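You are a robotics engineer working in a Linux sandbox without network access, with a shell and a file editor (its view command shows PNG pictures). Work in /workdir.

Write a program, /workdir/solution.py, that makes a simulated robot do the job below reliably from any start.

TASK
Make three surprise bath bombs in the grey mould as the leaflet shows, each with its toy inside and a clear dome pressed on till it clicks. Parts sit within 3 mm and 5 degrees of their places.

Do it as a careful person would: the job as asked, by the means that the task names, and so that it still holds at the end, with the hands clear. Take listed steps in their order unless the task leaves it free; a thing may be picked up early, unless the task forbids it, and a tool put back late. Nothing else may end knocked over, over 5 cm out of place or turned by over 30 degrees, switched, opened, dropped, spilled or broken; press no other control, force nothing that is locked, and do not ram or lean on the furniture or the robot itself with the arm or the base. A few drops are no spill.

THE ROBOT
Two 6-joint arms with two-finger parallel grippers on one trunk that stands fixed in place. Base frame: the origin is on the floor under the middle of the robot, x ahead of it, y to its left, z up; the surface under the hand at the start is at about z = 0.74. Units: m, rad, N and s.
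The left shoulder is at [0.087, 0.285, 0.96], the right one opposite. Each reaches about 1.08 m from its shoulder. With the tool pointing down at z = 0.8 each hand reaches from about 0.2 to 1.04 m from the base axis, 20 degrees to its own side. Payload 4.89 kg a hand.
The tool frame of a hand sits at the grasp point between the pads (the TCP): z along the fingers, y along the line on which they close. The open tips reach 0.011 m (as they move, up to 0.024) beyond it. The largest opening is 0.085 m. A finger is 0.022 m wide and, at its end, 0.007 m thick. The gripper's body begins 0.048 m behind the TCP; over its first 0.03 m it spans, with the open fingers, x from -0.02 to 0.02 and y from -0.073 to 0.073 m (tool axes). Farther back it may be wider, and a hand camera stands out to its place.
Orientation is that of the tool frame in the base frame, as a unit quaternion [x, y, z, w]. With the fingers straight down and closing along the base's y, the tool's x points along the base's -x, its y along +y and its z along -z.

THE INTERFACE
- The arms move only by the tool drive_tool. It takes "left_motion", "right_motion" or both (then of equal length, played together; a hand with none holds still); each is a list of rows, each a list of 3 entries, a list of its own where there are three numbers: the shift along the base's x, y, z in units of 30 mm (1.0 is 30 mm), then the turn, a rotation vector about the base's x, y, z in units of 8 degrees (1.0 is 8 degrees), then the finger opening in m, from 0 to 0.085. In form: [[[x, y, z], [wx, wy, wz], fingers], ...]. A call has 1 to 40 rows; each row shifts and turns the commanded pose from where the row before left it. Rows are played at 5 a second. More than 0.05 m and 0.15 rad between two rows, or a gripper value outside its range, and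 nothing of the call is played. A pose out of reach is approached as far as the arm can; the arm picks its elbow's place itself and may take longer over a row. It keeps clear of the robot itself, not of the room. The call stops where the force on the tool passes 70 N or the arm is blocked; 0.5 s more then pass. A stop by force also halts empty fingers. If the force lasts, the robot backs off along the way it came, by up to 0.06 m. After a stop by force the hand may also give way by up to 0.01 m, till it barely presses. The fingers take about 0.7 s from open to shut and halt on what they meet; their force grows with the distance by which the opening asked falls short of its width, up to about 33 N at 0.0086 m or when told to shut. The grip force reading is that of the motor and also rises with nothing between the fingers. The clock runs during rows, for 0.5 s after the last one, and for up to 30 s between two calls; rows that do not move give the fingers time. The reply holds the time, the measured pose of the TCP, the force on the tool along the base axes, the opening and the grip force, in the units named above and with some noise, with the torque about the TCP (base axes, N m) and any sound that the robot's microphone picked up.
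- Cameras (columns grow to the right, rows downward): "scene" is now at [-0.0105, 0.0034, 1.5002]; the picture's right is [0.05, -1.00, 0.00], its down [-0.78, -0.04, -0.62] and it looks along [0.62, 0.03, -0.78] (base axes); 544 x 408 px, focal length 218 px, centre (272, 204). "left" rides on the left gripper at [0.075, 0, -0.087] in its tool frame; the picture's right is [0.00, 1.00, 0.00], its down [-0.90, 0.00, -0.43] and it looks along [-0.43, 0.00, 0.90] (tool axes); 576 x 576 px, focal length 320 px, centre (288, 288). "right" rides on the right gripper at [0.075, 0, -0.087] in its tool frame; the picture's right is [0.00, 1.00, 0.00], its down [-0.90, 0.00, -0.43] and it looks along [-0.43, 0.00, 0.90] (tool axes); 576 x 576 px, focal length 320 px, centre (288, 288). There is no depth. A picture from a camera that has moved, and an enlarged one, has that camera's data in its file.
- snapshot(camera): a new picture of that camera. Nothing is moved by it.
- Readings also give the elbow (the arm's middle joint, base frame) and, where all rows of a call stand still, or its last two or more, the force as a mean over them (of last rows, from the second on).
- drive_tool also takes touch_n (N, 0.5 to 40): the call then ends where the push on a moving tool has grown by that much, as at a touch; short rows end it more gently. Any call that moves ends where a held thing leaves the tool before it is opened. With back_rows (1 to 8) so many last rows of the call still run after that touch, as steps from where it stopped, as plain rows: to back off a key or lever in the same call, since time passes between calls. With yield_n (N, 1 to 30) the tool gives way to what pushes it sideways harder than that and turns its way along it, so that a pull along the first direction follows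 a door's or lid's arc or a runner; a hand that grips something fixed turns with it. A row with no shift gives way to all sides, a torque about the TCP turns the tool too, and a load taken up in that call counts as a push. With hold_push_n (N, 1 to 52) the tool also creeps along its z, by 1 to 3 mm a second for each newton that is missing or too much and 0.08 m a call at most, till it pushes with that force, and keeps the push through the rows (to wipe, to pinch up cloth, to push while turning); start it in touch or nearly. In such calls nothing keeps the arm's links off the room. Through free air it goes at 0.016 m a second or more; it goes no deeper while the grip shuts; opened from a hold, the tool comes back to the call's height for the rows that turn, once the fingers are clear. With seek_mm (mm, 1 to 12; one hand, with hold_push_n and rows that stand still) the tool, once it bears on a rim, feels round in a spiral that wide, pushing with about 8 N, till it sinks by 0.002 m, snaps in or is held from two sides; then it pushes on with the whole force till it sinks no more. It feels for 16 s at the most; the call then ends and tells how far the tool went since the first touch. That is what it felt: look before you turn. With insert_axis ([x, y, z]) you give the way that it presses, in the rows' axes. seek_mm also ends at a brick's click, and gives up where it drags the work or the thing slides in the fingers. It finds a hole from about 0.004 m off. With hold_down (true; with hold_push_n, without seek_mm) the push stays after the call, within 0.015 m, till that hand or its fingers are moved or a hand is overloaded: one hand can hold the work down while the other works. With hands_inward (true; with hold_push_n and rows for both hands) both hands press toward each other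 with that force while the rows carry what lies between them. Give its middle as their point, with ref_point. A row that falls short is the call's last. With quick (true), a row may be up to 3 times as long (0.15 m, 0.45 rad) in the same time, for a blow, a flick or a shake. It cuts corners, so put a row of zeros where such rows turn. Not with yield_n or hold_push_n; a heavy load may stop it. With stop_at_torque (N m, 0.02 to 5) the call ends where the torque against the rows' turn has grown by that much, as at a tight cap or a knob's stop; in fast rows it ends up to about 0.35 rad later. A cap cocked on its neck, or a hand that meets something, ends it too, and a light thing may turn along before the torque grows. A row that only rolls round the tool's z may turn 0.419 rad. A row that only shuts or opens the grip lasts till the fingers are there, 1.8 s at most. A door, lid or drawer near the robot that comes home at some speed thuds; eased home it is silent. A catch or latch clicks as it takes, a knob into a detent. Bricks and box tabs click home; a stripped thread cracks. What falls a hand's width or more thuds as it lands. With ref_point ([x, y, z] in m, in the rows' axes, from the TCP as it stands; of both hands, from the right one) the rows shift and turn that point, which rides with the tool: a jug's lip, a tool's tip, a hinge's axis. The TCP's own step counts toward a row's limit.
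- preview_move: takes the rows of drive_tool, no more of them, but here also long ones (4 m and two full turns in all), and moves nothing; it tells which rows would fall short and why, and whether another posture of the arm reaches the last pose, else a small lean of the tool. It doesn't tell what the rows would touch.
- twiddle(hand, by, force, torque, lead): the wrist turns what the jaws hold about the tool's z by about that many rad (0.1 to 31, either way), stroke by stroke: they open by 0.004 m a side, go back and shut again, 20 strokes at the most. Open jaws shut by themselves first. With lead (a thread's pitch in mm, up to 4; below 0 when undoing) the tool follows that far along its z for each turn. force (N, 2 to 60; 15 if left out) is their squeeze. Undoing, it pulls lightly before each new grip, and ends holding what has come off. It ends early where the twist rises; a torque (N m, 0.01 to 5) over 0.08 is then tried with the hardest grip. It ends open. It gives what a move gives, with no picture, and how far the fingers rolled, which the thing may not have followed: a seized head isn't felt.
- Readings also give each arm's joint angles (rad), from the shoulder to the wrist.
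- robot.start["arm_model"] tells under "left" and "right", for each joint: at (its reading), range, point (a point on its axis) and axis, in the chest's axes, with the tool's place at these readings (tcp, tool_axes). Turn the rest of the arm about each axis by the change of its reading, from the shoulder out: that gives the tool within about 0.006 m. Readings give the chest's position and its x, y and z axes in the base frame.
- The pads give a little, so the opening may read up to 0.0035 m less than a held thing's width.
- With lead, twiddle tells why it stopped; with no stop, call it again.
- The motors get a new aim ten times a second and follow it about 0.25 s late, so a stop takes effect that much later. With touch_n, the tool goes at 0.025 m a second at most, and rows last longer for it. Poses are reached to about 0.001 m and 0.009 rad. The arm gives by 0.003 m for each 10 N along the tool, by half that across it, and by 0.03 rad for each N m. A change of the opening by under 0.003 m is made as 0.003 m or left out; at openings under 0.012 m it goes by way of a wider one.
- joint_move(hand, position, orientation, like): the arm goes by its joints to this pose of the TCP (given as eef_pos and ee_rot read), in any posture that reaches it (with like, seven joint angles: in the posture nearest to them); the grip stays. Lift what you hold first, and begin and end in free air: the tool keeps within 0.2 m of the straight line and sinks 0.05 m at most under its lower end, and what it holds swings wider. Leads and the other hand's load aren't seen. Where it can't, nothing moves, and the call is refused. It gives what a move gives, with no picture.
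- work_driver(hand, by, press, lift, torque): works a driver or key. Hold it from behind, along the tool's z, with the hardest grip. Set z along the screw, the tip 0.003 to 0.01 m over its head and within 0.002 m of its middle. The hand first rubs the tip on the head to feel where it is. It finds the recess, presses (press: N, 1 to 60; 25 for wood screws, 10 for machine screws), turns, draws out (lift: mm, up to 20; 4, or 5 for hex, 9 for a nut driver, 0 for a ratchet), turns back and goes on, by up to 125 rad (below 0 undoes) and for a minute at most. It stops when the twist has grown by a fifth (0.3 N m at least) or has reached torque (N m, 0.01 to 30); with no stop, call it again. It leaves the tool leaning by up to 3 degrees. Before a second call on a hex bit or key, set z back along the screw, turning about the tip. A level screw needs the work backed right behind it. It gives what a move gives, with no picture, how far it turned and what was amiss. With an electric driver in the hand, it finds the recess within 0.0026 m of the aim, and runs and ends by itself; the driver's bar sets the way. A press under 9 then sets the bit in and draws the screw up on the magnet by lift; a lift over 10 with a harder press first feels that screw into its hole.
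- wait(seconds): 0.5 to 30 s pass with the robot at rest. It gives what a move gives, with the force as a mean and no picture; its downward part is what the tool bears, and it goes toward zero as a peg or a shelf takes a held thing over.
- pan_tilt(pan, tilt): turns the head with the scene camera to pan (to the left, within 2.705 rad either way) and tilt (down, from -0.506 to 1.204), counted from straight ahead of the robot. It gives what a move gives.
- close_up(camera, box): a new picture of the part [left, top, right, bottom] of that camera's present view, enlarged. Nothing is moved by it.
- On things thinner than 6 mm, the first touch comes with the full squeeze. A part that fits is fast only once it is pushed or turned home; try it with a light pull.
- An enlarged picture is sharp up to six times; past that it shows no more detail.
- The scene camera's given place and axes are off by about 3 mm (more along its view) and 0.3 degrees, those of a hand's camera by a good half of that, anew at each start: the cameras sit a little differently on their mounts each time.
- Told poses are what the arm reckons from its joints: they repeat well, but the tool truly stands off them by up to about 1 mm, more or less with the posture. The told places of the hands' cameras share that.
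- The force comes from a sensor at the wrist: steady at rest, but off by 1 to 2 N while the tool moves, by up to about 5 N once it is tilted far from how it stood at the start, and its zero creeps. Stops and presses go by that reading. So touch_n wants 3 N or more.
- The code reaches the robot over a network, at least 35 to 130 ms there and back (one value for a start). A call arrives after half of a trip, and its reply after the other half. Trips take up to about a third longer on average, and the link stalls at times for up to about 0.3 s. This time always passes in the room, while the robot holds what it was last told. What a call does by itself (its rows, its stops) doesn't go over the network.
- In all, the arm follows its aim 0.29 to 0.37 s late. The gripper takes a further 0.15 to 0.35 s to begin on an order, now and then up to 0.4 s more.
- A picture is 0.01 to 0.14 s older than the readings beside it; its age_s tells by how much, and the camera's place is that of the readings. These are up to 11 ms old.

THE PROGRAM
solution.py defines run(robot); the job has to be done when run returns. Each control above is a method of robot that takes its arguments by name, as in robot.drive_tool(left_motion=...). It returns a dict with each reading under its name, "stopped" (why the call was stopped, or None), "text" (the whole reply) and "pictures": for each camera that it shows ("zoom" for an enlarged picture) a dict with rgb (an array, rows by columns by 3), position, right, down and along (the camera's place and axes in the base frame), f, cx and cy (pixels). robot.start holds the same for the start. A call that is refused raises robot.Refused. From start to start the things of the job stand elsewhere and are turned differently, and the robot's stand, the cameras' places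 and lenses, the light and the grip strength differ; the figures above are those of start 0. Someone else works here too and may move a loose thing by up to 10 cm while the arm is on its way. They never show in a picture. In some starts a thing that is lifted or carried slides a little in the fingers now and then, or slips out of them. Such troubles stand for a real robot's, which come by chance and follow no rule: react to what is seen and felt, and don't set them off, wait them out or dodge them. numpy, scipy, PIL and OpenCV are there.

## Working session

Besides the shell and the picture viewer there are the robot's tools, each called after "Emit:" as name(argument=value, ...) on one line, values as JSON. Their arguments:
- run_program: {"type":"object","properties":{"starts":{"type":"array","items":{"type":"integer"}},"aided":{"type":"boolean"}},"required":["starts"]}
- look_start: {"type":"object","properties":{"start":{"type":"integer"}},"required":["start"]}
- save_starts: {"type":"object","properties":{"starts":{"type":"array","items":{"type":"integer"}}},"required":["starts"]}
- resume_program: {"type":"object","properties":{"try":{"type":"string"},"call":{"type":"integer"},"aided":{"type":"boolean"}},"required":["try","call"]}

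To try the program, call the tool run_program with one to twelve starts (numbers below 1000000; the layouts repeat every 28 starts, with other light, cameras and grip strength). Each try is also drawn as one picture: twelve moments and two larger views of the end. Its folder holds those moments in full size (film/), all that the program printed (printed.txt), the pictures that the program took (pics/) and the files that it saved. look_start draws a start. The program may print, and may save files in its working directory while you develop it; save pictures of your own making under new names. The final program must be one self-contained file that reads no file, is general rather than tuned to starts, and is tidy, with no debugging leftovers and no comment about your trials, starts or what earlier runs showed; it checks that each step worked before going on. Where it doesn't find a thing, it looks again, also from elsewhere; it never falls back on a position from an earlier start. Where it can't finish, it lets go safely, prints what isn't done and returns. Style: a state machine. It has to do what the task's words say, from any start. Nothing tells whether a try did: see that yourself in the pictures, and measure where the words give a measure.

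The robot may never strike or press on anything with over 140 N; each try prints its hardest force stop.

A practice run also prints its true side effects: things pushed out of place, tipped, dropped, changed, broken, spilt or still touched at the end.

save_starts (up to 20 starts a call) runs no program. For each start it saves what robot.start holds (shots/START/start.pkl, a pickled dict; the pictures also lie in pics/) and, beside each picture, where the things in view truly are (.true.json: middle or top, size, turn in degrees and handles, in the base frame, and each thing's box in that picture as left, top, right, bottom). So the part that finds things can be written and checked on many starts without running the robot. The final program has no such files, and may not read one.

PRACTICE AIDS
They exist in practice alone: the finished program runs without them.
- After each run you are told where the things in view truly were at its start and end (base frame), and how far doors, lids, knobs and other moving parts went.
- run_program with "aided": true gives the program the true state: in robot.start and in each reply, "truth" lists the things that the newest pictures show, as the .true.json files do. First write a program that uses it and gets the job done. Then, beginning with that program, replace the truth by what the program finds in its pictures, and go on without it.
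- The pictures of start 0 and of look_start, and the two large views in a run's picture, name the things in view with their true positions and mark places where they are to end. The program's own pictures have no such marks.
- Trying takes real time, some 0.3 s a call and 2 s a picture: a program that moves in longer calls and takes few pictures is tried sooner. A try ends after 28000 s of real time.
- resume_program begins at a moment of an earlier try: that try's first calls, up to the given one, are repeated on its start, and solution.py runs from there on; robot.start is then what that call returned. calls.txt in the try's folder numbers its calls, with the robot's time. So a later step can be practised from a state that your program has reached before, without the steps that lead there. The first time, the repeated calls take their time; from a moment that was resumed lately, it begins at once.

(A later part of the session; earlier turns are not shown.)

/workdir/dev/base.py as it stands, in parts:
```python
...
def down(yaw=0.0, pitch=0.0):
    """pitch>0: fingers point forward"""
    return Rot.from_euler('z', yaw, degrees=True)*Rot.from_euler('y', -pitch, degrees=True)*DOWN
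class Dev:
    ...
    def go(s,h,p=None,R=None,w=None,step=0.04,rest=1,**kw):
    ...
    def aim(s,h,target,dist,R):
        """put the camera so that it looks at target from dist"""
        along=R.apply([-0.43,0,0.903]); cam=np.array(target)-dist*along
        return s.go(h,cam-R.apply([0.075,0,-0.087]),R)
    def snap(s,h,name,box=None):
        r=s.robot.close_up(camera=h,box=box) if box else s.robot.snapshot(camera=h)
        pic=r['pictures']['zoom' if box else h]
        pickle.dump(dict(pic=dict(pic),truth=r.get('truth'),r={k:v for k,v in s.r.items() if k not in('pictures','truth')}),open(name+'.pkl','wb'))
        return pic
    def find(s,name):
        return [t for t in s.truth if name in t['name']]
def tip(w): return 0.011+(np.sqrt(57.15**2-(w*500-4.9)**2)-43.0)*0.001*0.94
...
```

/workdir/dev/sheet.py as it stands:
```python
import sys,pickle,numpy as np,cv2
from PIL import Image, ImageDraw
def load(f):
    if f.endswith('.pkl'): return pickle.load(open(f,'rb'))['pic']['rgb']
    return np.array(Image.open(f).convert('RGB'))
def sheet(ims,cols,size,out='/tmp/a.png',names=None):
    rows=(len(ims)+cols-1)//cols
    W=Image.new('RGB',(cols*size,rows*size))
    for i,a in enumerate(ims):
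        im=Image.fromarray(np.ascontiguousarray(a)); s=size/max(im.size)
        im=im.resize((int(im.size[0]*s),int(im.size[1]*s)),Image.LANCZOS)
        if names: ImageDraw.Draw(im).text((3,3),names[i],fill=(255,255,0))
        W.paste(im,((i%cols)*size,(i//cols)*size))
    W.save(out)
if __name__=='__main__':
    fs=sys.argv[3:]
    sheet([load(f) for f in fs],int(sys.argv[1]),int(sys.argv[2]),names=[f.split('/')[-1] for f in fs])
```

Emit:
run_program(starts=[7], aided=true)

```text
start 7: the program ran to its end; ended at 264 s after 172 calls; force stops 0; side effects: none; picture: runs/006_start7/film.png
truly, at the start (base frame, m): three cup mould middle [0.673, -0.053, 0.749], turned 82.0 degrees; lower shell middle [0.576, 0.15, 0.761], turned -103.0 degrees; tiny toy duck middle [0.587, -0.361, 0.758], turned 134.0 degrees; upper shell middle [0.683, 0.22, 0.759], turned -19.0 degrees; lower shell middle [0.625, 0.32, 0.761], turned -90.0 degrees; tiny toy fish middle [0.603, -0.308, 0.758], turned 10.0 degrees; upper shell middle [0.715, 0.15, 0.759], turned -90.0 degrees; lower shell middle [0.592, 0.232, 0.761], turned 167.0 degrees; tiny toy frog middle [0.561, -0.284, 0.758], turned 114.0 degrees; upper shell middle [0.727, 0.306, 0.759], turned -144.0 degrees; mould dome middle [0.676, -0.243, 0.773], turned -39.0 degrees; mould dome middle [0.672, -0.341, 0.773], turned -51.0 degrees; mould dome middle [0.707, -0.444, 0.773], turned -171.0 degrees; shell board middle [0.67, 0.235, 0.744], turned -90.0 degrees; kitchen scale tare button middle [0.817, 0.34, 0.759], slid to -0.0 (shut 0.0, open 0.002); kitchen scale middle [0.903, 0.395, 0.749], turned -90.0 degrees
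truly, at the end (base frame, m): three cup mould middle [0.673, -0.052, 0.749], turned 82.0 degrees; lower shell middle [0.576, 0.15, 0.761], turned -103.0 degrees; upper shell middle [0.683, 0.22, 0.759], turned -19.0 degrees; lower shell middle [0.625, 0.32, 0.761], turned -90.0 degrees; upper shell middle [0.715, 0.15, 0.759], turned -90.0 degrees; lower shell middle [0.592, 0.232, 0.761], turned 167.0 degrees; upper shell middle [0.727, 0.306, 0.759], turned -144.0 degrees; mould dome middle [0.667, -0.051, 0.777], turned -43.0 degrees; leaflet middle [0.882, -0.06, 0.873], turned -90.0 degrees; shell board middle [0.67, 0.235, 0.744], turned -90.0 degrees; toy and dome board middle [0.656, -0.354, 0.744], turned -92.0 degrees; fizzer board middle [0.72, 0.202, 0.554], turned -90.0 degrees; strip and cover board middle [0.72, -0.322, 0.558], turned -90.0 degrees; kitchen scale tare button middle [0.817, 0.34, 0.759], slid to -0.0 (shut 0.0, open 0.002)
truly, parts that move: kitchen scale tare button slides from 0 (shut) to 2 (open) mm: -0 at the start, -0 to -0 on the way, -0 at the end
231), (0.01, 0.0231), (0.013, 0.018), (0.015, 0.0163), (0.017, 0.0139), (0.019, 0.008)] tiny toy fish [0.61, -0.306, 0.758] y10 t0
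frog 0 -66.0 [(0.002, 0.0163), (0.006, 0.0163), (0.01, 0.016), (0.013, 0.0151), (0.015, 0.0148), (0.017, 0.0139), (0.019, 0.0136)] tiny toy frog [0.563, -0.284, 0.758] y114 t0
frog 90 24.0 [(0.002, 0.0231), (0.006, 0.0231), (0.01, 0.0231), (0.013, 0.018), (0.015, 0.0168), (0.017, 0.0148), (0.019, 0.0124)] tiny toy frog [0.564, -0.284, 0.758] y114 t0
grip t 235.2 pos [0.677, -0.2431, 0.7794] F [-0.3, -0.3, 3.3] T [0.0, 0.01, 0.0] w 0.0524 gf 24.1 []
set t 242.5 pos [0.6679, -0.0522, 0.784] F [-0.1, 0.2, 0.4] T [-0.02, -0.03, 0.0] w 0.0556 gf 35.2 ['stopped in row 10 (right hand): the force on the tool change']
three cup mould [0.673, -0.053, 0.749] y82 t0; mould dome [0.667, -0.052, 0.778] y-40 t0; mould dome [0.672, -0.341, 0.773] y-51 t0
push t 243.8 pos [0.6679, -0.0522, 0.784] F [-0.1, -0.1, 2.8] T [0.01, 0.0, -0.01] w 0.0556 gf 34.4 []
push t 245.1 pos [0.668, -0.0521, 0.7839] F [-1.3, -0.5, 6.9] T [-0.03, 0.05, 0.0] w 0.0556 gf 34.6 []
push t 246.3 pos [0.6681, -0.0521, 0.7839] F [-2.0, -0.7, 9.2] T [-0.05, 0.06, 0.01] w 0.0556 gf 35.4 []
push t 247.6 pos [0.6681, -0.052, 0.7838] F [-3.2, -1.4, 13.5] T [-0.05, 0.08, 0.01] w 0.0556 gf 34.7 []
push t 248.8 pos [0.6682, -0.0519, 0.7838] F [-3.6, -1.6, 15.8] T [-0.09, 0.15, 0.0] w 0.0556 gf 34.9 []
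push t 250.1 pos [0.6683, -0.0519, 0.7837] F [-5.0, -2.4, 19.8] T [-0.06, 0.15, 0.0] w 0.0556 gf 34.9 []
push t 251.4 pos [0.6674, -0.0524, 0.7828] F [-6.8, -3.6, 20.4] T [-0.05, 0.14, -0.01] w 0.0556 gf 34.6 ['heard: snap']
push t 252.7 pos [0.6675, -0.0524, 0.7827] F [-6.0, -3.4, 24.2] T [-0.04, 0.17, 0.01] w 0.0556 gf 34.9 []
push t 253.9 pos [0.6675, -0.0524, 0.7826] F [-6.6, -3.4, 26.3] T [-0.06, 0.11, 0.05] w 0.0556 gf 34.8 []
push t 255.2 pos [0.6678, -0.0523, 0.7818] F [-6.8, -3.5, 26.7] T [-0.04, 0.03, 0.08] w 0.0556 gf 33.9 []
push t 256.4 pos [0.6684, -0.0521, 0.7801] F [-6.1, -3.0, 27.3] T [-0.12, 0.08, 0.08] w 0.0553 gf 33.4 []
push t 257.7 pos [0.6686, -0.0522, 0.7791] F [-3.8, -3.3, 27.7] T [-0.07, 0.09, 0.06] w 0.0547 gf 33.1 []
push t 258.9 pos [0.6688, -0.0522, 0.7779] F [-4.5, -3.8, 28.6] T [-0.06, 0.08, 0.09] w 0.0547 gf 32.9 []
push t 260.2 pos [0.6688, -0.0522, 0.7779] F [-5.6, -4.5, 31.8] T [-0.04, 0.13, 0.09] w 0.0547 gf 32.4 []
three cup mould [0.673, -0.052, 0.749] y82 t0; mould dome [0.667, -0.051, 0.777] y-43 t0; mould dome [0.672, -0.341, 0.773] y-51 t0
```

```bash
cd /workdir; head -12 $(ls -d runs/* | tail -1)/printed.txt
```

```text
duck 0 -46.0 [(0.002, 0.0168), (0.006, 0.0163), (0.01, 0.016), (0.013, 0.0156), (0.015, 0.0148), (0.017, 0.0139), (0.019, 0.0133)] tiny toy duck [0.588, -0.36, 0.758] y134 t0
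duck 90 44.0 [(0.002, 0.0231), (0.006, 0.0231), (0.01, 0.0231), (0.013, 0.0177), (0.015, 0.0156), (0.017, 0.0139), (0.019, 0.0112)] tiny toy duck [0.595, -0.364, 0.758] y133 t0
fish 0 10.0 [(0.002, 0.0168), (0.006, 0.0163), (0.01, 0.016), (0.013, 0.0156), (0.015, 0.0148), (0.017, 0.0139), (0.019, 0.0133)] tiny toy fish [0.602, -0.307, 0.758] y10 t0
fish 90 -80.0 [(0.002, 0.0231), (0.006, 0.0231), (0.01, 0.0231), (0.013, 0.018), (0.015, 0.0163), (0.017, 0.0139), (0.019, 0.008)] tiny toy fish [0.61, -0.306, 0.758] y10 t0
frog 0 -66.0 [(0.002, 0.0163), (0.006, 0.0163), (0.01, 0.016), (0.013, 0.0151), (0.015, 0.0148), (0.017, 0.0139), (0.019, 0.0136)] tiny toy frog [0.563, -0.284, 0.758] y114 t0
frog 90 24.0 [(0.002, 0.0231), (0.006, 0.0231), (0.01, 0.0231), (0.013, 0.018), (0.015, 0.0168), (0.017, 0.0148), (0.019, 0.0124)] tiny toy frog [0.564, -0.284, 0.758] y114 t0
grip t 235.2 pos [0.677, -0.2431, 0.7794] F [-0.3, -0.3, 3.3] T [0.0, 0.01, 0.0] w 0.0524 gf 24.1 []
set t 242.5 pos [0.6679, -0.0522, 0.784] F [-0.1, 0.2, 0.4] T [-0.02, -0.03, 0.0] w 0.0556 gf 35.2 ['stopped in row 10 (right hand): the force on the tool change']
three cup mould [0.673, -0.053, 0.749] y82 t0; mould dome [0.667, -0.052, 0.778] y-40 t0; mould dome [0.672, -0.341, 0.773] y-51 t0
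push t 243.8 pos [0.6679, -0.0522, 0.784] F [-0.1, -0.1, 2.8] T [0.01, 0.0, -0.01] w 0.0556 gf 34.4 []
push t 245.1 pos [0.668, -0.0521, 0.7839] F [-1.3, -0.5, 6.9] T [-0.03, 0.05, 0.0] w 0.0556 gf 34.6 []
push t 246.3 pos [0.6681, -0.0521, 0.7839] F [-2.0, -0.7, 9.2] T [-0.05, 0.06, 0.01] w 0.0556 gf 35.4 []
```

```bash
mkdir -p /workdir/src; cd /workdir; cat > dev/geo.py <<'EOF'
"""offline dimension fitting"""
import numpy as np, cv2, pickle
from scipy.spatial.transform import Rotation as Rot
from scipy.optimize import least_squares
from scipy.ndimage import map_coordinates
class V:
    def __init__(s,f):
        d=pickle.load(open(f,'rb')); p=d['pic']; s.d=d
        s.rgb=p['rgb']; s.eye=np.array(p['position'],float)
        A=np.array([p['right'],p['down'],p['along']],float); u,_,vt=np.linalg.svd(A); s.A=u@vt
        s.f=p['f']; s.c=np.array([p['cx'],p['cy']])-0.5
        s.F=cv2.GaussianBlur(np.sqrt(s.rgb.astype(np.float32)/255),(0,0),0.8)
    def proj(s,P):
        q=(P-s.eye)@s.A.T; return q[...,:2]/q[...,2:]*s.f+s.c
    def ray(s,px):
        px=np.asarray(px,float); d=np.concatenate([(px-s.c)/s.f,np.ones(px.shape[:-1]+(1,))],-1)@s.A; return d/np.linalg.norm(d,axis=-1,keepdims=True)
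    def edges(s,px,n,L):
        t=np.arange(-L-1,L+1.01,0.5); tg=np.stack([-n[:,1],n[:,0]],1)
        prof=0
        for o in(-2,-1,0,1,2):
            S=(px+o*tg)[:,None]+t[None,:,None]*n[:,None]
            prof=prof+np.stack([map_coordinates(s.F[...,c],[S[...,1],S[...,0]],order=1,mode='nearest') for c in range(3)],-1)/5
        g=np.linalg.norm(prof[:,2:]-prof[:,:-2],axis=-1); tt=t[1:-1]
        k=np.clip(np.argmax(g*np.exp(-0.5*(tt/L)**2),1),1,len(tt)-2); i=np.arange(len(px))
        a,b,c=g[i,k-1],g[i,k],g[i,k+1]
        off=tt[k]+0.5*np.clip(0.5*(a-c)/(a-2*b+c-1e-9),-1,1)
        h,w=s.rgb.shape[:2]; ins=(px[:,0]>3)&(px[:,0]<w-4)&(px[:,1]>3)&(px[:,1]<h-4)
        return off,b*ins
def fit(model,x0,views,Ls=(12,8,5,3,2),prior=None,thr=0.012):
    """model(x,k,view)->(P,T): points and tangents, fixed count; NaN = not visible"""
    x=np.array(x0,float)
    for L in Ls:
        obs=[]
        for k,v in enumerate(views):
            P,T=model(x,k,v); ok=np.isfinite(P).all(1); P=np.nan_to_num(P)
            px=v.proj(P); t=v.proj(P+T*1e-4)-px; t/=np.linalg.norm(t,axis=1,keepdims=True)+1e-12; n=np.stack([t[:,1],-t[:,0]],1)
            off,st=v.edges(px,n,L); obs.append((px+off[:,None]*n,n,ok*np.clip((st-thr)/thr,0,1)))
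        def res(x):
            r=[np.nan_to_num(((v.proj(model(x,k,v)[0])-o[0])*o[1]).sum(1))*o[2] for k,(v,o) in enumerate(zip(views,obs))]
            return np.concatenate(r+([prior(x)] if prior else []))
        x=least_squares(res,x,loss='cauchy',f_scale=max(0.5,L/5),diff_step=None,max_nfev=15).x
    r=res(x); print('med res',np.median(np.abs(r[r!=0])),(r!=0).mean())
    return x
def draw(model,x,views,scale=1):
    out=[]
    for k,v in enumerate(views):
        im=cv2.resize(v.rgb,None,fx=scale,fy=scale,interpolation=cv2.INTER_CUBIC); P=model(x,k,v)[0]; P=P[np.isfinite(P).all(1)]
        for p in (v.proj(P)+0.5)*scale-0.5: cv2.circle(im,(int(round(p[0]*16)),int(round(p[1]*16))),12,(255,0,255),-1,cv2.LINE_AA,4)
        out.append(im)
    return out
def circ(c,r,n=60):
    a=np.linspace(0,2*np.pi,n,endpoint=False); return np.array(c)+r*np.stack([np.cos(a),np.sin(a),0*a],1),np.stack([-np.sin(a),np.cos(a),0*a],1)
def line(a,b,n=20):
    a=np.array(a,float);b=np.array(b,float); t=np.linspace(0.05,0.95,n)[:,None]; return a+t*(b-a),np.repeat([(b-a)/np.linalg.norm(b-a)],n,0)
def cat(parts): return np.concatenate([p[0] for p in parts]),np.concatenate([p[1] for p in parts])
EOF
cat > dev/fit_mould.py <<'EOF'
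import sys; sys.path.insert(0,'/workdir/dev')
from geo import *; from sheet import sheet
np.set_printoptions(precision=2,suppress=True,linewidth=150)
vs=[V('/workdir/runs/005_start7/mould_%d.pkl'%i) for i in range(5)]
# x: yaw, cx,cy, ring z, Ro,Ri, cupy, pitch, dot y, dot r, dot z, plate z, L, W, then per-view offsets
def model(x,k,v):
    yaw,cx,cy,zr,Ro,Ri,cy_,pitch,dy,dr,dz,pz,L,W,zf,Rf=x[:16]; o=x[16+3*k:19+3*k]
    parts=[]
    R=Rot.from_euler('z',yaw,degrees=True); e=R.inv().apply(v.eye*1000-[cx,cy,0]-o)
    for i in(-1,0,1):
        parts+=[circ([i*pitch,cy_,zr],Ro),circ([i*pitch,cy_,zr],Ri),circ([i*pitch,dy,dz],dr,30)]
        P,T=circ([i*pitch,cy_,zf],Rf); c0=np.array([i*pitch,cy_,0]); 
        q=P+(e-P)*((757.5-P[:,2])/(e[2]-P[:,2]))[:,None]; P[np.linalg.norm((q-c0)[:,:2],axis=1)>20.5]=np.nan; parts.append((P,T))
    c=[[-L/2,-W/2,pz],[L/2,-W/2,pz],[L/2,W/2,pz],[-L/2,W/2,pz]]
    parts+=[line(c[i],c[(i+1)%4],30) for i in range(4)]
    P,T=cat(parts); return (R.apply(P)+[cx,cy,0]+o)/1000,R.apply(T)
x0=[82,673,-53,757.5,25,22.5,6,80,-33,8,752,751,250,92,747.5,22]+[0]*15
x=fit(model,x0,vs,Ls=(6,5,4,3,2,2),prior=lambda x:x[16:]*1.0)
print('yaw,cx,cy,zr,Ro,Ri,cy_,pitch,dy,dr,dz,pz,L,W,zf,Rf');print(x[:16],x[16:])
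ims=draw(model,x,vs,2); sheet([ims[1][250:800],ims[2][250:800]],1,1152)
from PIL import Image
Image.fromarray(np.vstack([ims[1][330:800],ims[2][380:750]])).save('/tmp/a.png')
EOF
python3 dev/fit_mould.py
```

```text
med res 0.15789013810786745 0.8403718459495352
yaw,cx,cy,zr,Ro,Ri,cy_,pitch,dy,dr,dz,pz,L,W,zf,Rf
[ 81.54 672.27 -49.51 756.92  22.54  22.54   5.98  80.42 -35.15   7.63 751.27 751.29 251.77  93.07 747.01  22.43] [-0.19 -0.03  0.52  0.03  0.06 -0.08  0.18 -0.01 -0.04  1.84  0.17 -0.05 -1.42 -1.24 -0.08]
```

View /tmp/a.png

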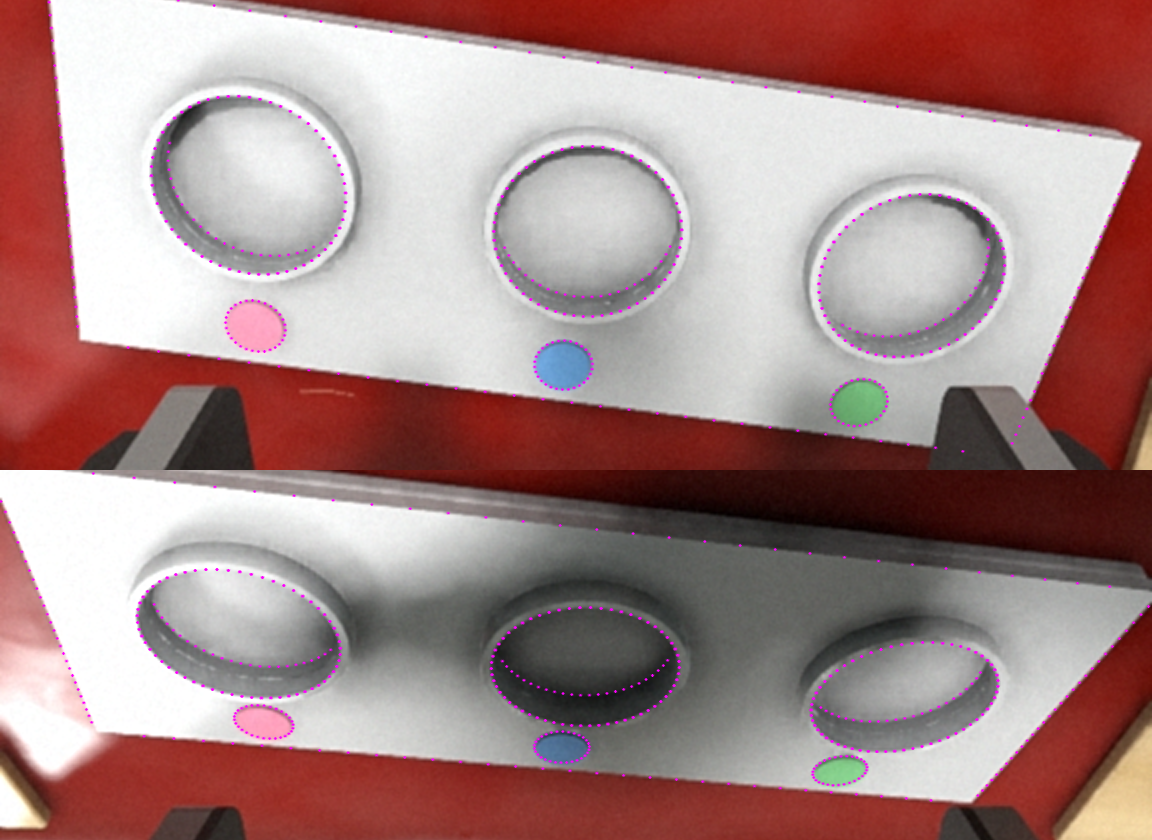

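```bash
cd /workdir; cat > dev/fit_rev.py <<'EOF'
import sys; sys.path.insert(0,'/workdir/dev')
from geo import *; from sheet import sheet
from scipy.interpolate import CubicSpline
np.set_printoptions(precision=2,suppress=True,linewidth=150)
D='/workdir/runs/003_start0/'
def sil(r,z,dr,dz,e):
    """generator points of a profile seen from e (object frame)"""
    nr,nz=dz,-dr; rho=np.hypot(e[0],e[1]); p0=np.arctan2(e[1],e[0])
    c=(nr*r+nz*(z-e[2]))/(nr*rho+1e-9); a=np.where(np.abs(c)<0.98,np.arccos(np.clip(c,-1,1)),np.nan)
    P=[];T=[]
    for s in(1,-1):
        ph=p0+s*a; p=np.stack([r*np.cos(ph),r*np.sin(ph),z],1); n=np.stack([nr*np.cos(ph),nr*np.sin(ph),nz+0*ph],1)
        t=np.cross(n,p-e); P.append(p); T.append(np.nan_to_num(t/np.linalg.norm(t,axis=1,keepdims=True)))
    return np.concatenate(P),np.concatenate(T)
def side(c,e,lim):
    P,T=c; d=(P[:,:2]@e[:2])/np.linalg.norm(P[:,:2],axis=1)/np.linalg.norm(e[:2]); P=P.copy(); P[(d<lim[0])|(d>lim[1])]=np.nan; return P,T
ims=[]
# lower
vs=[V(D+'low_top.pkl'),V(D+'low_obl.pkl')]
Z=np.array([0,3,6,9,12,16,20,24.])
def low(x,k,v):
    rs,ri,rb,zs,zf,rf=x[:6]; rr=np.r_[x[6:13],24]; o=x[13+3*k:16+3*k]+[567,200,747.5]; e=v.eye*1000-o
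    parts=[circ([0,0,28],rs),circ([0,0,28],ri)]
    if k==0: parts+=[circ([0,0,zs],24),circ([0,0,zf],rf)]
    else:
        parts+=[circ([0,0,zs],24), side(circ([0,0,zs],rb),e,(0.2,1.1)),side(circ([0,0,zf],rf),e,(-1.1,-0.85))]
        parts[2]=side(parts[2],e,(-0.6,1.1))
        cs=CubicSpline(Z,rr); z=np.linspace(0.3,23,60); parts.append(sil(cs(z),z,cs(z,1),1+0*z,e))
        parts.append(side(circ([0,0,0],rr[0],120),e,(0.8,1.1)))
    P,T=cat(parts); return (P+o)/1000,T
x0=[17.5,15,18.3,24,12,15, 14,17.5,20,22,23,24,24]+[0]*6
x=fit(low,x0,vs,Ls=(14,10,6,4,3,2),prior=lambda x:np.r_[x[13:]*0.1,np.diff(np.r_[x[6:13],24],3)*0.3]); print('low rs,ri,rb,zs,zf,rf',x[:6],'r',x[6:13],x[13:]); ims+=draw(low,x,vs,2)
vs=[V(D+'up_obl.pkl')]
def up(x,k,v):
    o=x[:3]+[645,227,747.5]; e=v.eye*1000-o; a=np.linspace(0,np.pi/2,9); cs=CubicSpline(a,np.r_[24,x[3:10],24]); 
    t=np.linspace(0.02,1.5,80); r=cs(t)*np.cos(t); z=cs(t)*np.sin(t); dr=cs(t,1)*np.cos(t)-z; dz=cs(t,1)*np.sin(t)+r
    P,T=cat([side(circ([0,0,0],24,120),e,(0.15,1.1)),sil(r,z,dr,dz,e)]); return (P+o)/1000,T
x=fit(up,[0,0,0]+[24]*7,vs,Ls=(14,10,6,4,3,2),prior=lambda x:np.r_[x[:3]*0.1,np.diff(np.r_[24,x[3:10],24],2)*2]); print('up',x); ims+=draw(up,x,vs,2)
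vs=[V(D+'dome0.pkl'),V(D+'dome1.pkl')]
def dome(x,k,v):
    ri,zr,rw,zc,H=x[:5]; o=x[5+3*k:8+3*k]+[551,-294,747.5]; e=v.eye*1000-o
    t=np.linspace(0.02,1.5,60); z=np.linspace(4,zc,20)
    P,T=cat([side(circ([0,0,0],28.5,120),e,(0.1,1.1)),side(circ([0,0,zr],28.5,120),e,(-1.1,0.1)),side(circ([0,0,zr],ri,120),e,(0.1,1.1)),side(circ([0,0,0],ri,120),e,(-1.1,-0.1)),sil(rw+0*z,z,0*z,1+0*z,e),sil(rw*np.cos(t),zc+(H-zc)*np.sin(t),-rw*np.sin(t),(H-zc)*np.cos(t),e)]); return (P+o)/1000,T
x=fit(dome,[26,1.5,27,24,51]+[0]*6,vs,Ls=(14,10,6,4,3,2),prior=lambda x:x[5:]*0.1); print('dome ri,zr,rw,zc,H',x); ims+=draw(dome,x,vs,2)
ims=[i[200:1000,200:1000] for i in ims[:3]]+[i[150:1050,150:1050] for i in ims[3:]]
sheet(ims,3,600)
EOF
python3 dev/fit_rev.py
```

```text
med res 0.1366055893972653 0.7079646017699115
low rs,ri,rb,zs,zf,rf [14.89 14.89 18.49 24.49 12.55 16.15] r [12.87 16.26 19.11 21.27 22.72 23.82 24.01] [ 0.18  1.83  3.63 -3.28  2.16  1.47]
med res 0.2025496240019672 0.5344827586206896
up [-3.1   2.03  2.1  24.54 25.61 26.23 26.66 25.98 25.31 24.65]
med res 0.4223554378487453 0.5287713841368584
dome ri,zr,rw,zc,H [27.01  1.84 27.5  29.53 51.97  1.05 -0.51  0.06  1.77 -0.44  0.56]
```

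View /tmp/a.png

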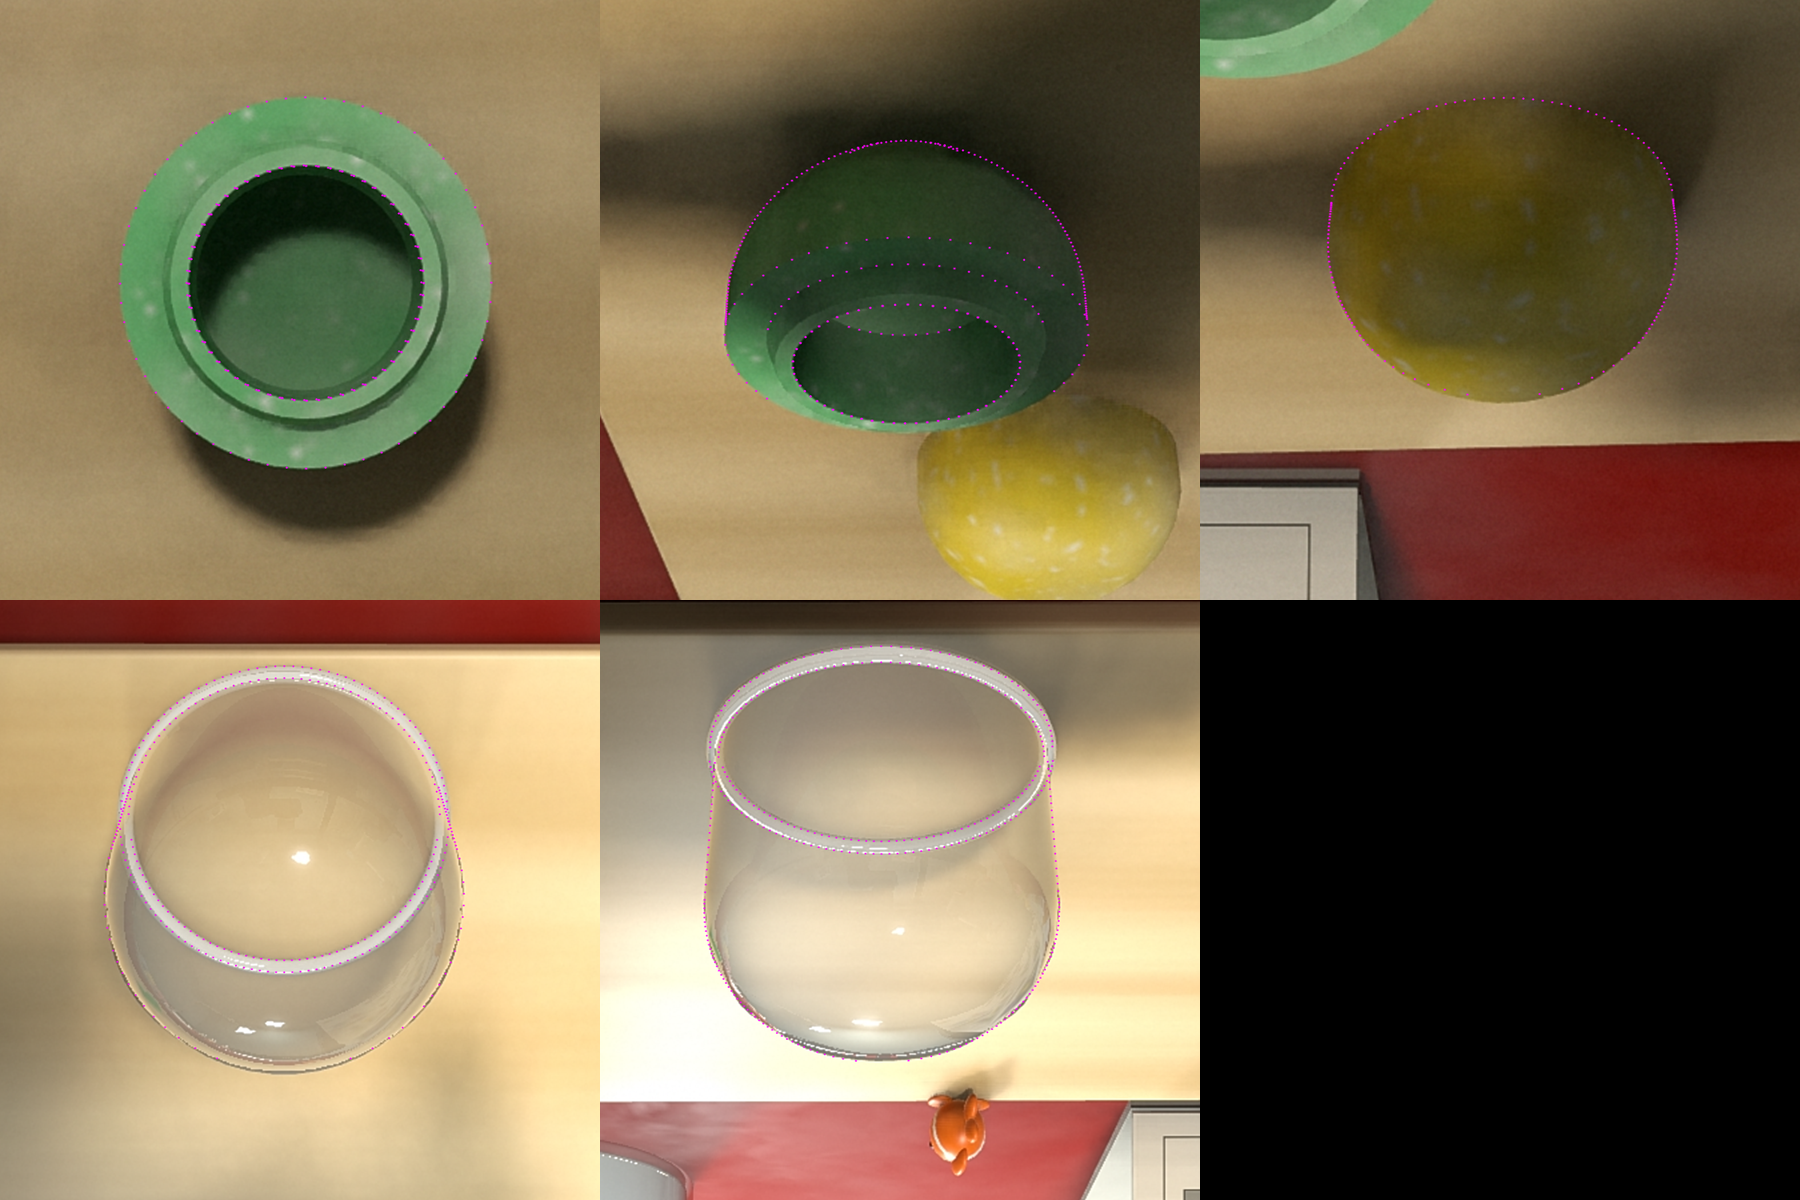

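```bash
cd /workdir; python3 -c "
import json
for s in (2,13):
    print([x for x in json.load(open(f'shots/{s}/pics/000_scene.true.json'))['things'] if x['name'] in('leaflet','kitchen scale')])"
cat dev/base.py > solution.py; cat >> solution.py <<'EOF'
def run(robot):
    d=Dev(robot)
    low=[np.array(t['centre']) for t in d.find('lower')]; up=[np.array(t['centre']) for t in d.find('upper')]
    d.go('right',[0.5,-0.35,1.0],down())
    h='left'
    spot=np.array([0.58,0.05])
    def move(c,zt,w,to,zt2):
        d.go(h,[c[0],c[1],0.87],down(),w=w+0.02)
        d.go(h,[c[0],c[1],zt+tip(w)],step=0.02); d.go(h,w=w-0.006,rest=2); d.go(h,d.p[h]+[0,0,0.07])
        d.go(h,[to[0],to[1],d.p[h][2]]); d.go(h,[to[0],to[1],zt2+tip(w)+0.0005],step=0.02); d.go(h,w=w+0.02,rest=2); d.go(h,d.p[h]+[0,0,0.1])
    def views(nm,c,box):
        d.go(h,w=0.085)
        for i,p in enumerate((-25.4,10,40,58)):
            d.aim(h,c,0.21,down(0,p)); d.snap(h,'%s_%d'%(nm,i),box)
        d.go(h,d.p[h]+[0,0,0.1])
    move(low[0],0.7605,0.048,spot,0.753); views('low',[*spot,0.754],[238,238,338,338]); move(spot,0.753,0.048,low[0],0.7605)
    move(up[0],0.749,0.048,spot,0.7415); views('up',[*spot,0.752],[238,238,338,338])
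    d.go(h,[*spot,0.87],down(),w=0.07); d.go(h,[*spot,0.7415+tip(.048)],step=0.02); d.go(h,w=0.042,rest=2); d.go(h,[0.5,0.1,1.0]); d.go(h,[0.45,0.05,1.15],down(-90,75))
    for i in range(1):
        pic=robot.snapshot(camera='scene')['pictures']['scene']
    d.go(h,[0.5,0.15,1.0],down(0,0)); d.go(h,[0.55,0.1,1.05],down(-90,90))
    d.go('right',[0.55,-0.3,1.05],down(90,40)); d.aim('right',d.p[h]+[0,-0.015,0],0.25,down(90,50)); d.snap('right','up_under',[238,238,338,338])
    d.go('right',[0.5,-0.35,1.0],down()); d.go(h,[0.5,0.15,1.0],down(0,0))
    d.go(h,[up[0][0],up[0][1],0.85]); d.go(h,[up[0][0],up[0][1],0.7495+tip(.048)],step=0.02); d.go(h,w=0.07,rest=2); d.go(h,[0.55,0.35,1.0],w=0.085)
    h='right'; spot=np.array([0.58,-0.06])
    c=np.array(d.find('mould dome')[0]['centre'])
    move(c,0.7595,0.055,spot,0.752); views('dome',[*spot,0.765],[228,228,348,348])
    d.go(h,[0.55,-0.1,1.0],down())
    d.aim(h,[0.882,-0.01,0.873],0.33,down(0,42)); pic=d.snap(h,'leaf')
    for nm,(y,z) in dict(p3=(-0.13,0.935),p4=(0.11,0.865),p5=(-0.01,0.865)).items():
        x=0.882+(z-0.873)*0.42
        d.aim(h,[x,y,z-0.015],0.25,down(0,42)); d.snap(h,nm,[188,188,388,388])
EOF
```

```text
[{'name': 'kitchen scale', 'centre': [0.753, 0.445, 0.749], 'size': [0.17, 0.22, 0.018], 'yaw': -90.0, 'tilt': 0, 'foot_top_z': [0.74, 0.758], 'box': [168, 149, 210, 181]}, {'name': 'leaflet', 'centre': [0.732, -0.01, 0.873], 'size': [0.42, 0.193, 0.265], 'yaw': -90.0, 'tilt': 0, 'foot_top_z': [0.74, 1.005], 'box': [231, 116, 332, 186]}]
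[{'name': 'leaflet', 'centre': [0.782, -0.01, 0.873], 'size': [0.42, 0.193, 0.265], 'yaw': -90.0, 'tilt': 0, 'foot_top_z': [0.74, 1.005], 'box': [207, 101, 322, 183]}]
```

Emit:
run_program(starts=[11], aided=true)

```text
start 11: the program ran to its end; ended at 142 s after 89 calls; force stops 0; side effects: none; picture: runs/007_start11/film.png
truly, at the start (base frame, m): three cup mould middle [0.714, -0.009, 0.749], turned -91.0 degrees; lower shell middle [0.593, 0.196, 0.761], turned 79.0 degrees; tiny toy duck middle [0.589, -0.405, 0.758], turned -57.0 degrees; upper shell middle [0.741, 0.276, 0.759], turned -30.0 degrees; lower shell middle [0.625, 0.37, 0.761], turned -90.0 degrees; tiny toy fish middle [0.781, -0.262, 0.75], turned -69.0 degrees; upper shell middle [0.694, 0.182, 0.759], turned 8.0 degrees; lower shell middle [0.574, 0.278, 0.761], turned -69.0 degrees; tiny toy frog middle [0.586, -0.14, 0.75], turned -175.0 degrees; upper shell middle [0.715, 0.37, 0.759], turned -90.0 degrees; mould dome middle [0.656, -0.187, 0.773], turned -6.0 degrees; mould dome middle [0.71, -0.305, 0.773], turned -90.0 degrees; mould dome middle [0.606, -0.328, 0.773], turned -177.0 degrees; toy and dome board middle [0.67, -0.305, 0.744], turned -90.0 degrees; shell board middle [0.67, 0.285, 0.744], turned -90.0 degrees; measuring jug middle [0.865, -0.425, 0.812], turned -90.0 degrees
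truly, at the end (base frame, m): three cup mould middle [0.714, -0.009, 0.749], turned -91.0 degrees; lower shell middle [0.593, 0.196, 0.761], turned 77.0 degrees; upper shell middle [0.738, 0.279, 0.759], turned -27.0 degrees; lower shell middle [0.625, 0.37, 0.761], turned -90.0 degrees; upper shell middle [0.694, 0.182, 0.759], turned 8.0 degrees; lower shell middle [0.574, 0.278, 0.761], turned -69.0 degrees; upper shell middle [0.715, 0.37, 0.759], turned -90.0 degrees; mould dome middle [0.58, -0.061, 0.765], turned -6.0 degrees; leaflet middle [0.882, -0.01, 0.873], turned -90.0 degrees; shell board middle [0.67, 0.285, 0.744], turned -90.0 degrees; toy and dome board middle [0.67, -0.305, 0.744], turned -90.0 degrees; kitchen scale tare button middle [0.817, 0.39, 0.759], slid to -0.0 (shut 0.0, open 0.002); kitchen scale middle [0.903, 0.445, 0.749], turned -90.0 degrees
truly, parts that move: kitchen scale tare button slides from 0 (shut) to 2 (open) mm: -0 at the start, -0 to -0 on the way, -0 at the end; lamp head turns from 0 (shut) to 45 (open) degrees: 0.2 at the start, 0.2 to 0.2 on the way, 0.2 at the end
```

```bash
cd /workdir; cd $(ls -d runs/* | tail -1); python3 - <<'EOF'
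import sys; sys.path.insert(0,'/workdir/dev')
from sheet import *
fs='low_3 up_3 dome_3 up_under p3 p4 p5 leaf'.split()
sheet([load(f+'.pkl')[::-1,::-1] for f in fs],4,480,names=fs)
EOF
```

```text
(no output)
```

View /tmp/a.png

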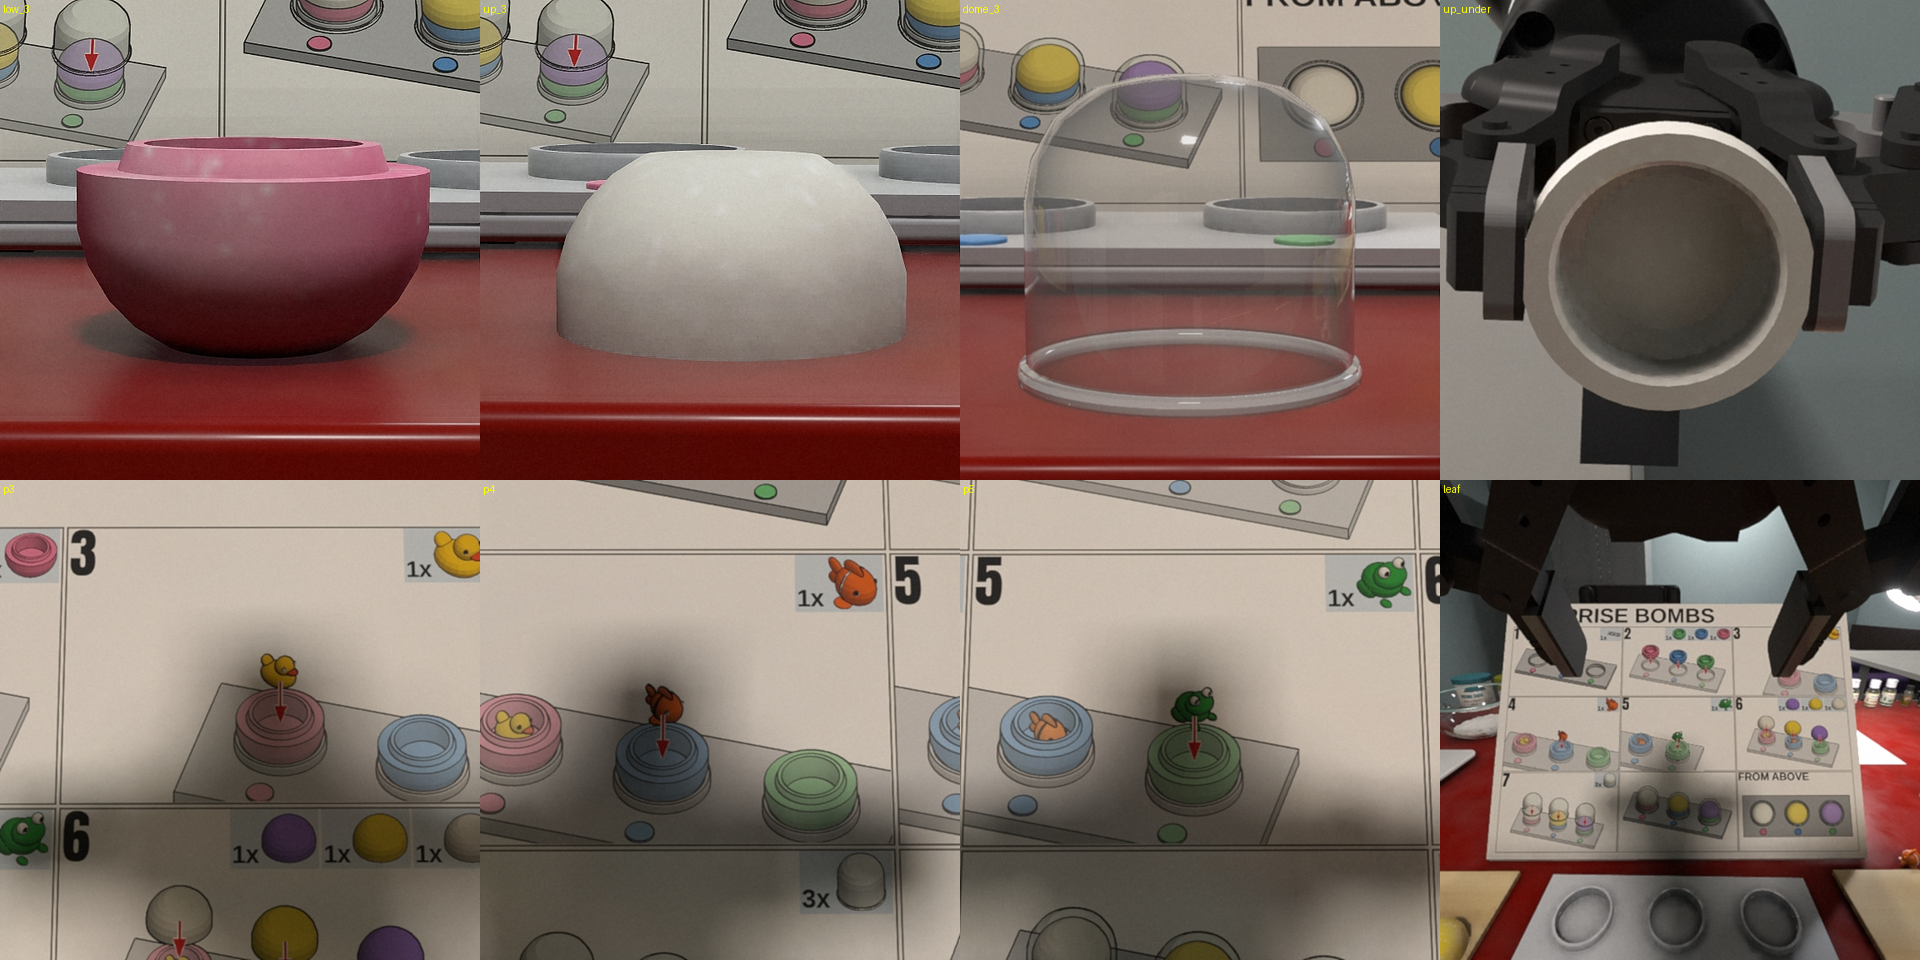

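```bash
cd /workdir; python3 - <<'EOF'
import re
s=open('dev/fit_rev.py').read()
head=s[:s.index('ims=[]')].replace('003_start0','007_start11')
open('dev/fit_rev2.py','w').write(head+'''
ims=[]
Z=np.array([0,2,4,6,8,10,12,14,16,24.])
def prof(Z,rr,n=70,lo=0.2,hi=23.5):
    z=np.linspace(lo,hi,n); r=np.interp(z,Z,rr); return r,z,(np.interp(z+.3,Z,rr)-np.interp(z-.3,Z,rr))/.6,1+0*z
vs=[V(D+'low_%d.pkl'%i) for i in range(4)]
def low(x,k,v):
    rs,ri,rb,zs,zf,rf,zt=x[:7]; rr=np.r_[x[7:15],24,24]; o=x[15+3*k:18+3*k]+[580,50,740]; e=v.eye*1000-o
    parts=[circ([0,0,zt],rs),circ([0,0,zt],ri)]
    if k==0: parts+=[circ([0,0,zs],24),circ([0,0,zf],rf)]
    else:
        parts+=[side(circ([0,0,zs],24),e,(-0.3 if k>1 else -1.1,1.1)), side(circ([0,0,zs],rb),e,(0.2,1.1))]
        if k==1: parts.append(side(circ([0,0,zf],rf),e,(-1.1,-0.5)))
        parts.append(sil(*prof(Z,rr),e))
        if k==3: parts.append(side(circ([0,0,0],rr[0],120),e,(0.3,1.1)))
    P,T=cat(parts); return (P+o)/1000,T
def init(v,c):
    return
x0=[17.2,15,18.3,24,12,15,28, 12.5,15.5,17.5,19.3,20.8,22,23,23.5]+[0]*12
def grid(model,x0,vs,i0):
    x0=np.array(x0,float)
    for k,v in enumerate(vs):
        best=(-1,None)
        for a in np.arange(-4,4.1,.4):
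            for b in np.arange(-4,4.1,.4):
                x=x0.copy(); x[i0+3*k:i0+3*k+3]=a*v.A[0]+b*v.A[1]
                P,T=model(x,k,v); ok=np.isfinite(P).all(1); P=P[ok][::2];T=T[ok][::2]; px=v.proj(P); t=v.proj(P+T*1e-4)-px; t/=np.linalg.norm(t,axis=1,keepdims=True)+1e-12; n=np.stack([t[:,1],-t[:,0]],1)
                q=lambda p:v.F[np.clip(p[:,1].round().astype(int),0,575),np.clip(p[:,0].round().astype(int),0,575)]
                s=np.minimum(np.linalg.norm(q(px+3*n)-q(px-3*n),axis=1),0.1).mean()
                if s>best[0]: best=(s,x)
        x0=best[1]
    return x0
x=fit(low,grid(low,x0,vs,15),vs,Ls=(6,5,4,3,2),prior=lambda x:np.r_[x[15:]*0.05,(x[3]-24)*30,np.diff(np.r_[x[7:15],24],3)*0.3]); print('low rs,ri,rb,zs,zf,rf,zt',x[:7],'r',x[7:15],x[15:]); ims+=draw(low,x,vs,2)[1:]
vs=[V(D+'up_%d.pkl'%i) for i in range(4)]
def up(x,k,v):
    o=x[9+3*k:12+3*k]+[580,50,740]; e=v.eye*1000-o; rr=np.r_[x[:8],24,24]; r,z,dr,dz=prof(Z,rr); H=x[8]
    parts=[side(circ([0,0,0],24,120),e,(0.25,1.1)),sil(r,H-z*H/24,-dr,dz,e)] if k else [circ([0,0,7],24)]
    if k==1: parts.append(side(circ([0,0,8],24,120),e,(-0.2,0.1)))
    if k==3: parts.append(side(circ([0,0,H],rr[0],120),e,(-1.1,-0.3)))
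    P,T=cat(parts); return (P+o)/1000,T
x=fit(up,grid(up,list(x[7:15])+[24]+[0]*12,vs,9),vs,Ls=(6,5,4,3,2),prior=lambda x:np.r_[x[9:]*0.05,np.diff(np.r_[x[:8],24],3)*0.3]); print('up',x[:9],x[9:]); ims+=draw(up,x,vs,2)[1:]
vs=[V(D+'dome_%d.pkl'%i) for i in range(4)]
ZD=np.array([0,2,4,7,10,14,18,22,26,50.])
def dome(x,k,v):
    rc,zc,tr,rw,H=x[:5]; o=x[13+3*k:16+3*k]+[580,-60,740]; e=v.eye*1000-o; rr=np.r_[x[5:13],rw,rw]
    parts=[]
    for s in(1,-1):
        P,T=circ([0,0,zc],rc,80); n=np.cross(T,P-e); n/=np.linalg.norm(n,axis=1,keepdims=True); parts.append((P+s*tr*n,T))
    r,z,dr,dz=prof(ZD,rr,90,0.2,45); parts.append(sil(r,H-z,-dr,dz,e))
    if k==3: parts.append(side(circ([0,0,H],rr[0],60),e,(-1.1,-0.3)))
    P,T=cat(parts); return (P+o)/1000,T
x=fit(dome,grid(dome,[27.5,1.1,1.1,27.3,51,8,15,18.5,22,24,26,27,27.3]+[0]*12,vs,13),vs,Ls=(6,5,4,3,2),prior=lambda x:np.r_[x[13:]*0.05,(x[0]+x[2]-28.5)*30,(x[1]-x[2])*30,(x[5:13]-[8,15,18.5,22,24,26,27,27.3])*.3]); print('dome rc,zc,tr,rw,H',x[:5],x[5:13],x[13:]); ims+=draw(dome,x,vs,2)[1:]
sheet([i[60:1092,60:1092] for i in ims],3,520)
''')
EOF
python3 dev/fit_rev2.py
```

```text
med res 0.15488960814084454 0.7865737808739709
low rs,ri,rb,zs,zf,rf,zt [17.19 14.93 18.48 24.01 12.98 14.75 27.51] r [12.13 15.58 17.74 19.65 20.93 22.08 23.05 23.46] [-0.46 -0.81 -0.95  0.14 -0.62 -1.43  0.96 -0.77 -1.45  1.21 -0.83 -1.28]
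med res 0.16354067946839926 0.6111111111111112
up [11.92 15.47 17.66 19.61 20.88 22.07 22.96 23.44 24.01] [-0.3  -0.91  0.02  0.16 -0.96 -1.18  1.   -0.83 -1.42  1.32 -0.96 -1.31]
med res 0.26089421494670206 0.8092926490984743
dome rc,zc,tr,rw,H [27.11  1.39  1.39 27.18 51.15] [10.17 11.05 18.3  21.27 23.08 25.41 26.66 27.14] [ 1.59  1.34  1.48  0.47  1.53  2.5  -0.37  1.37  2.32 -0.06  1.33  1.93]
```

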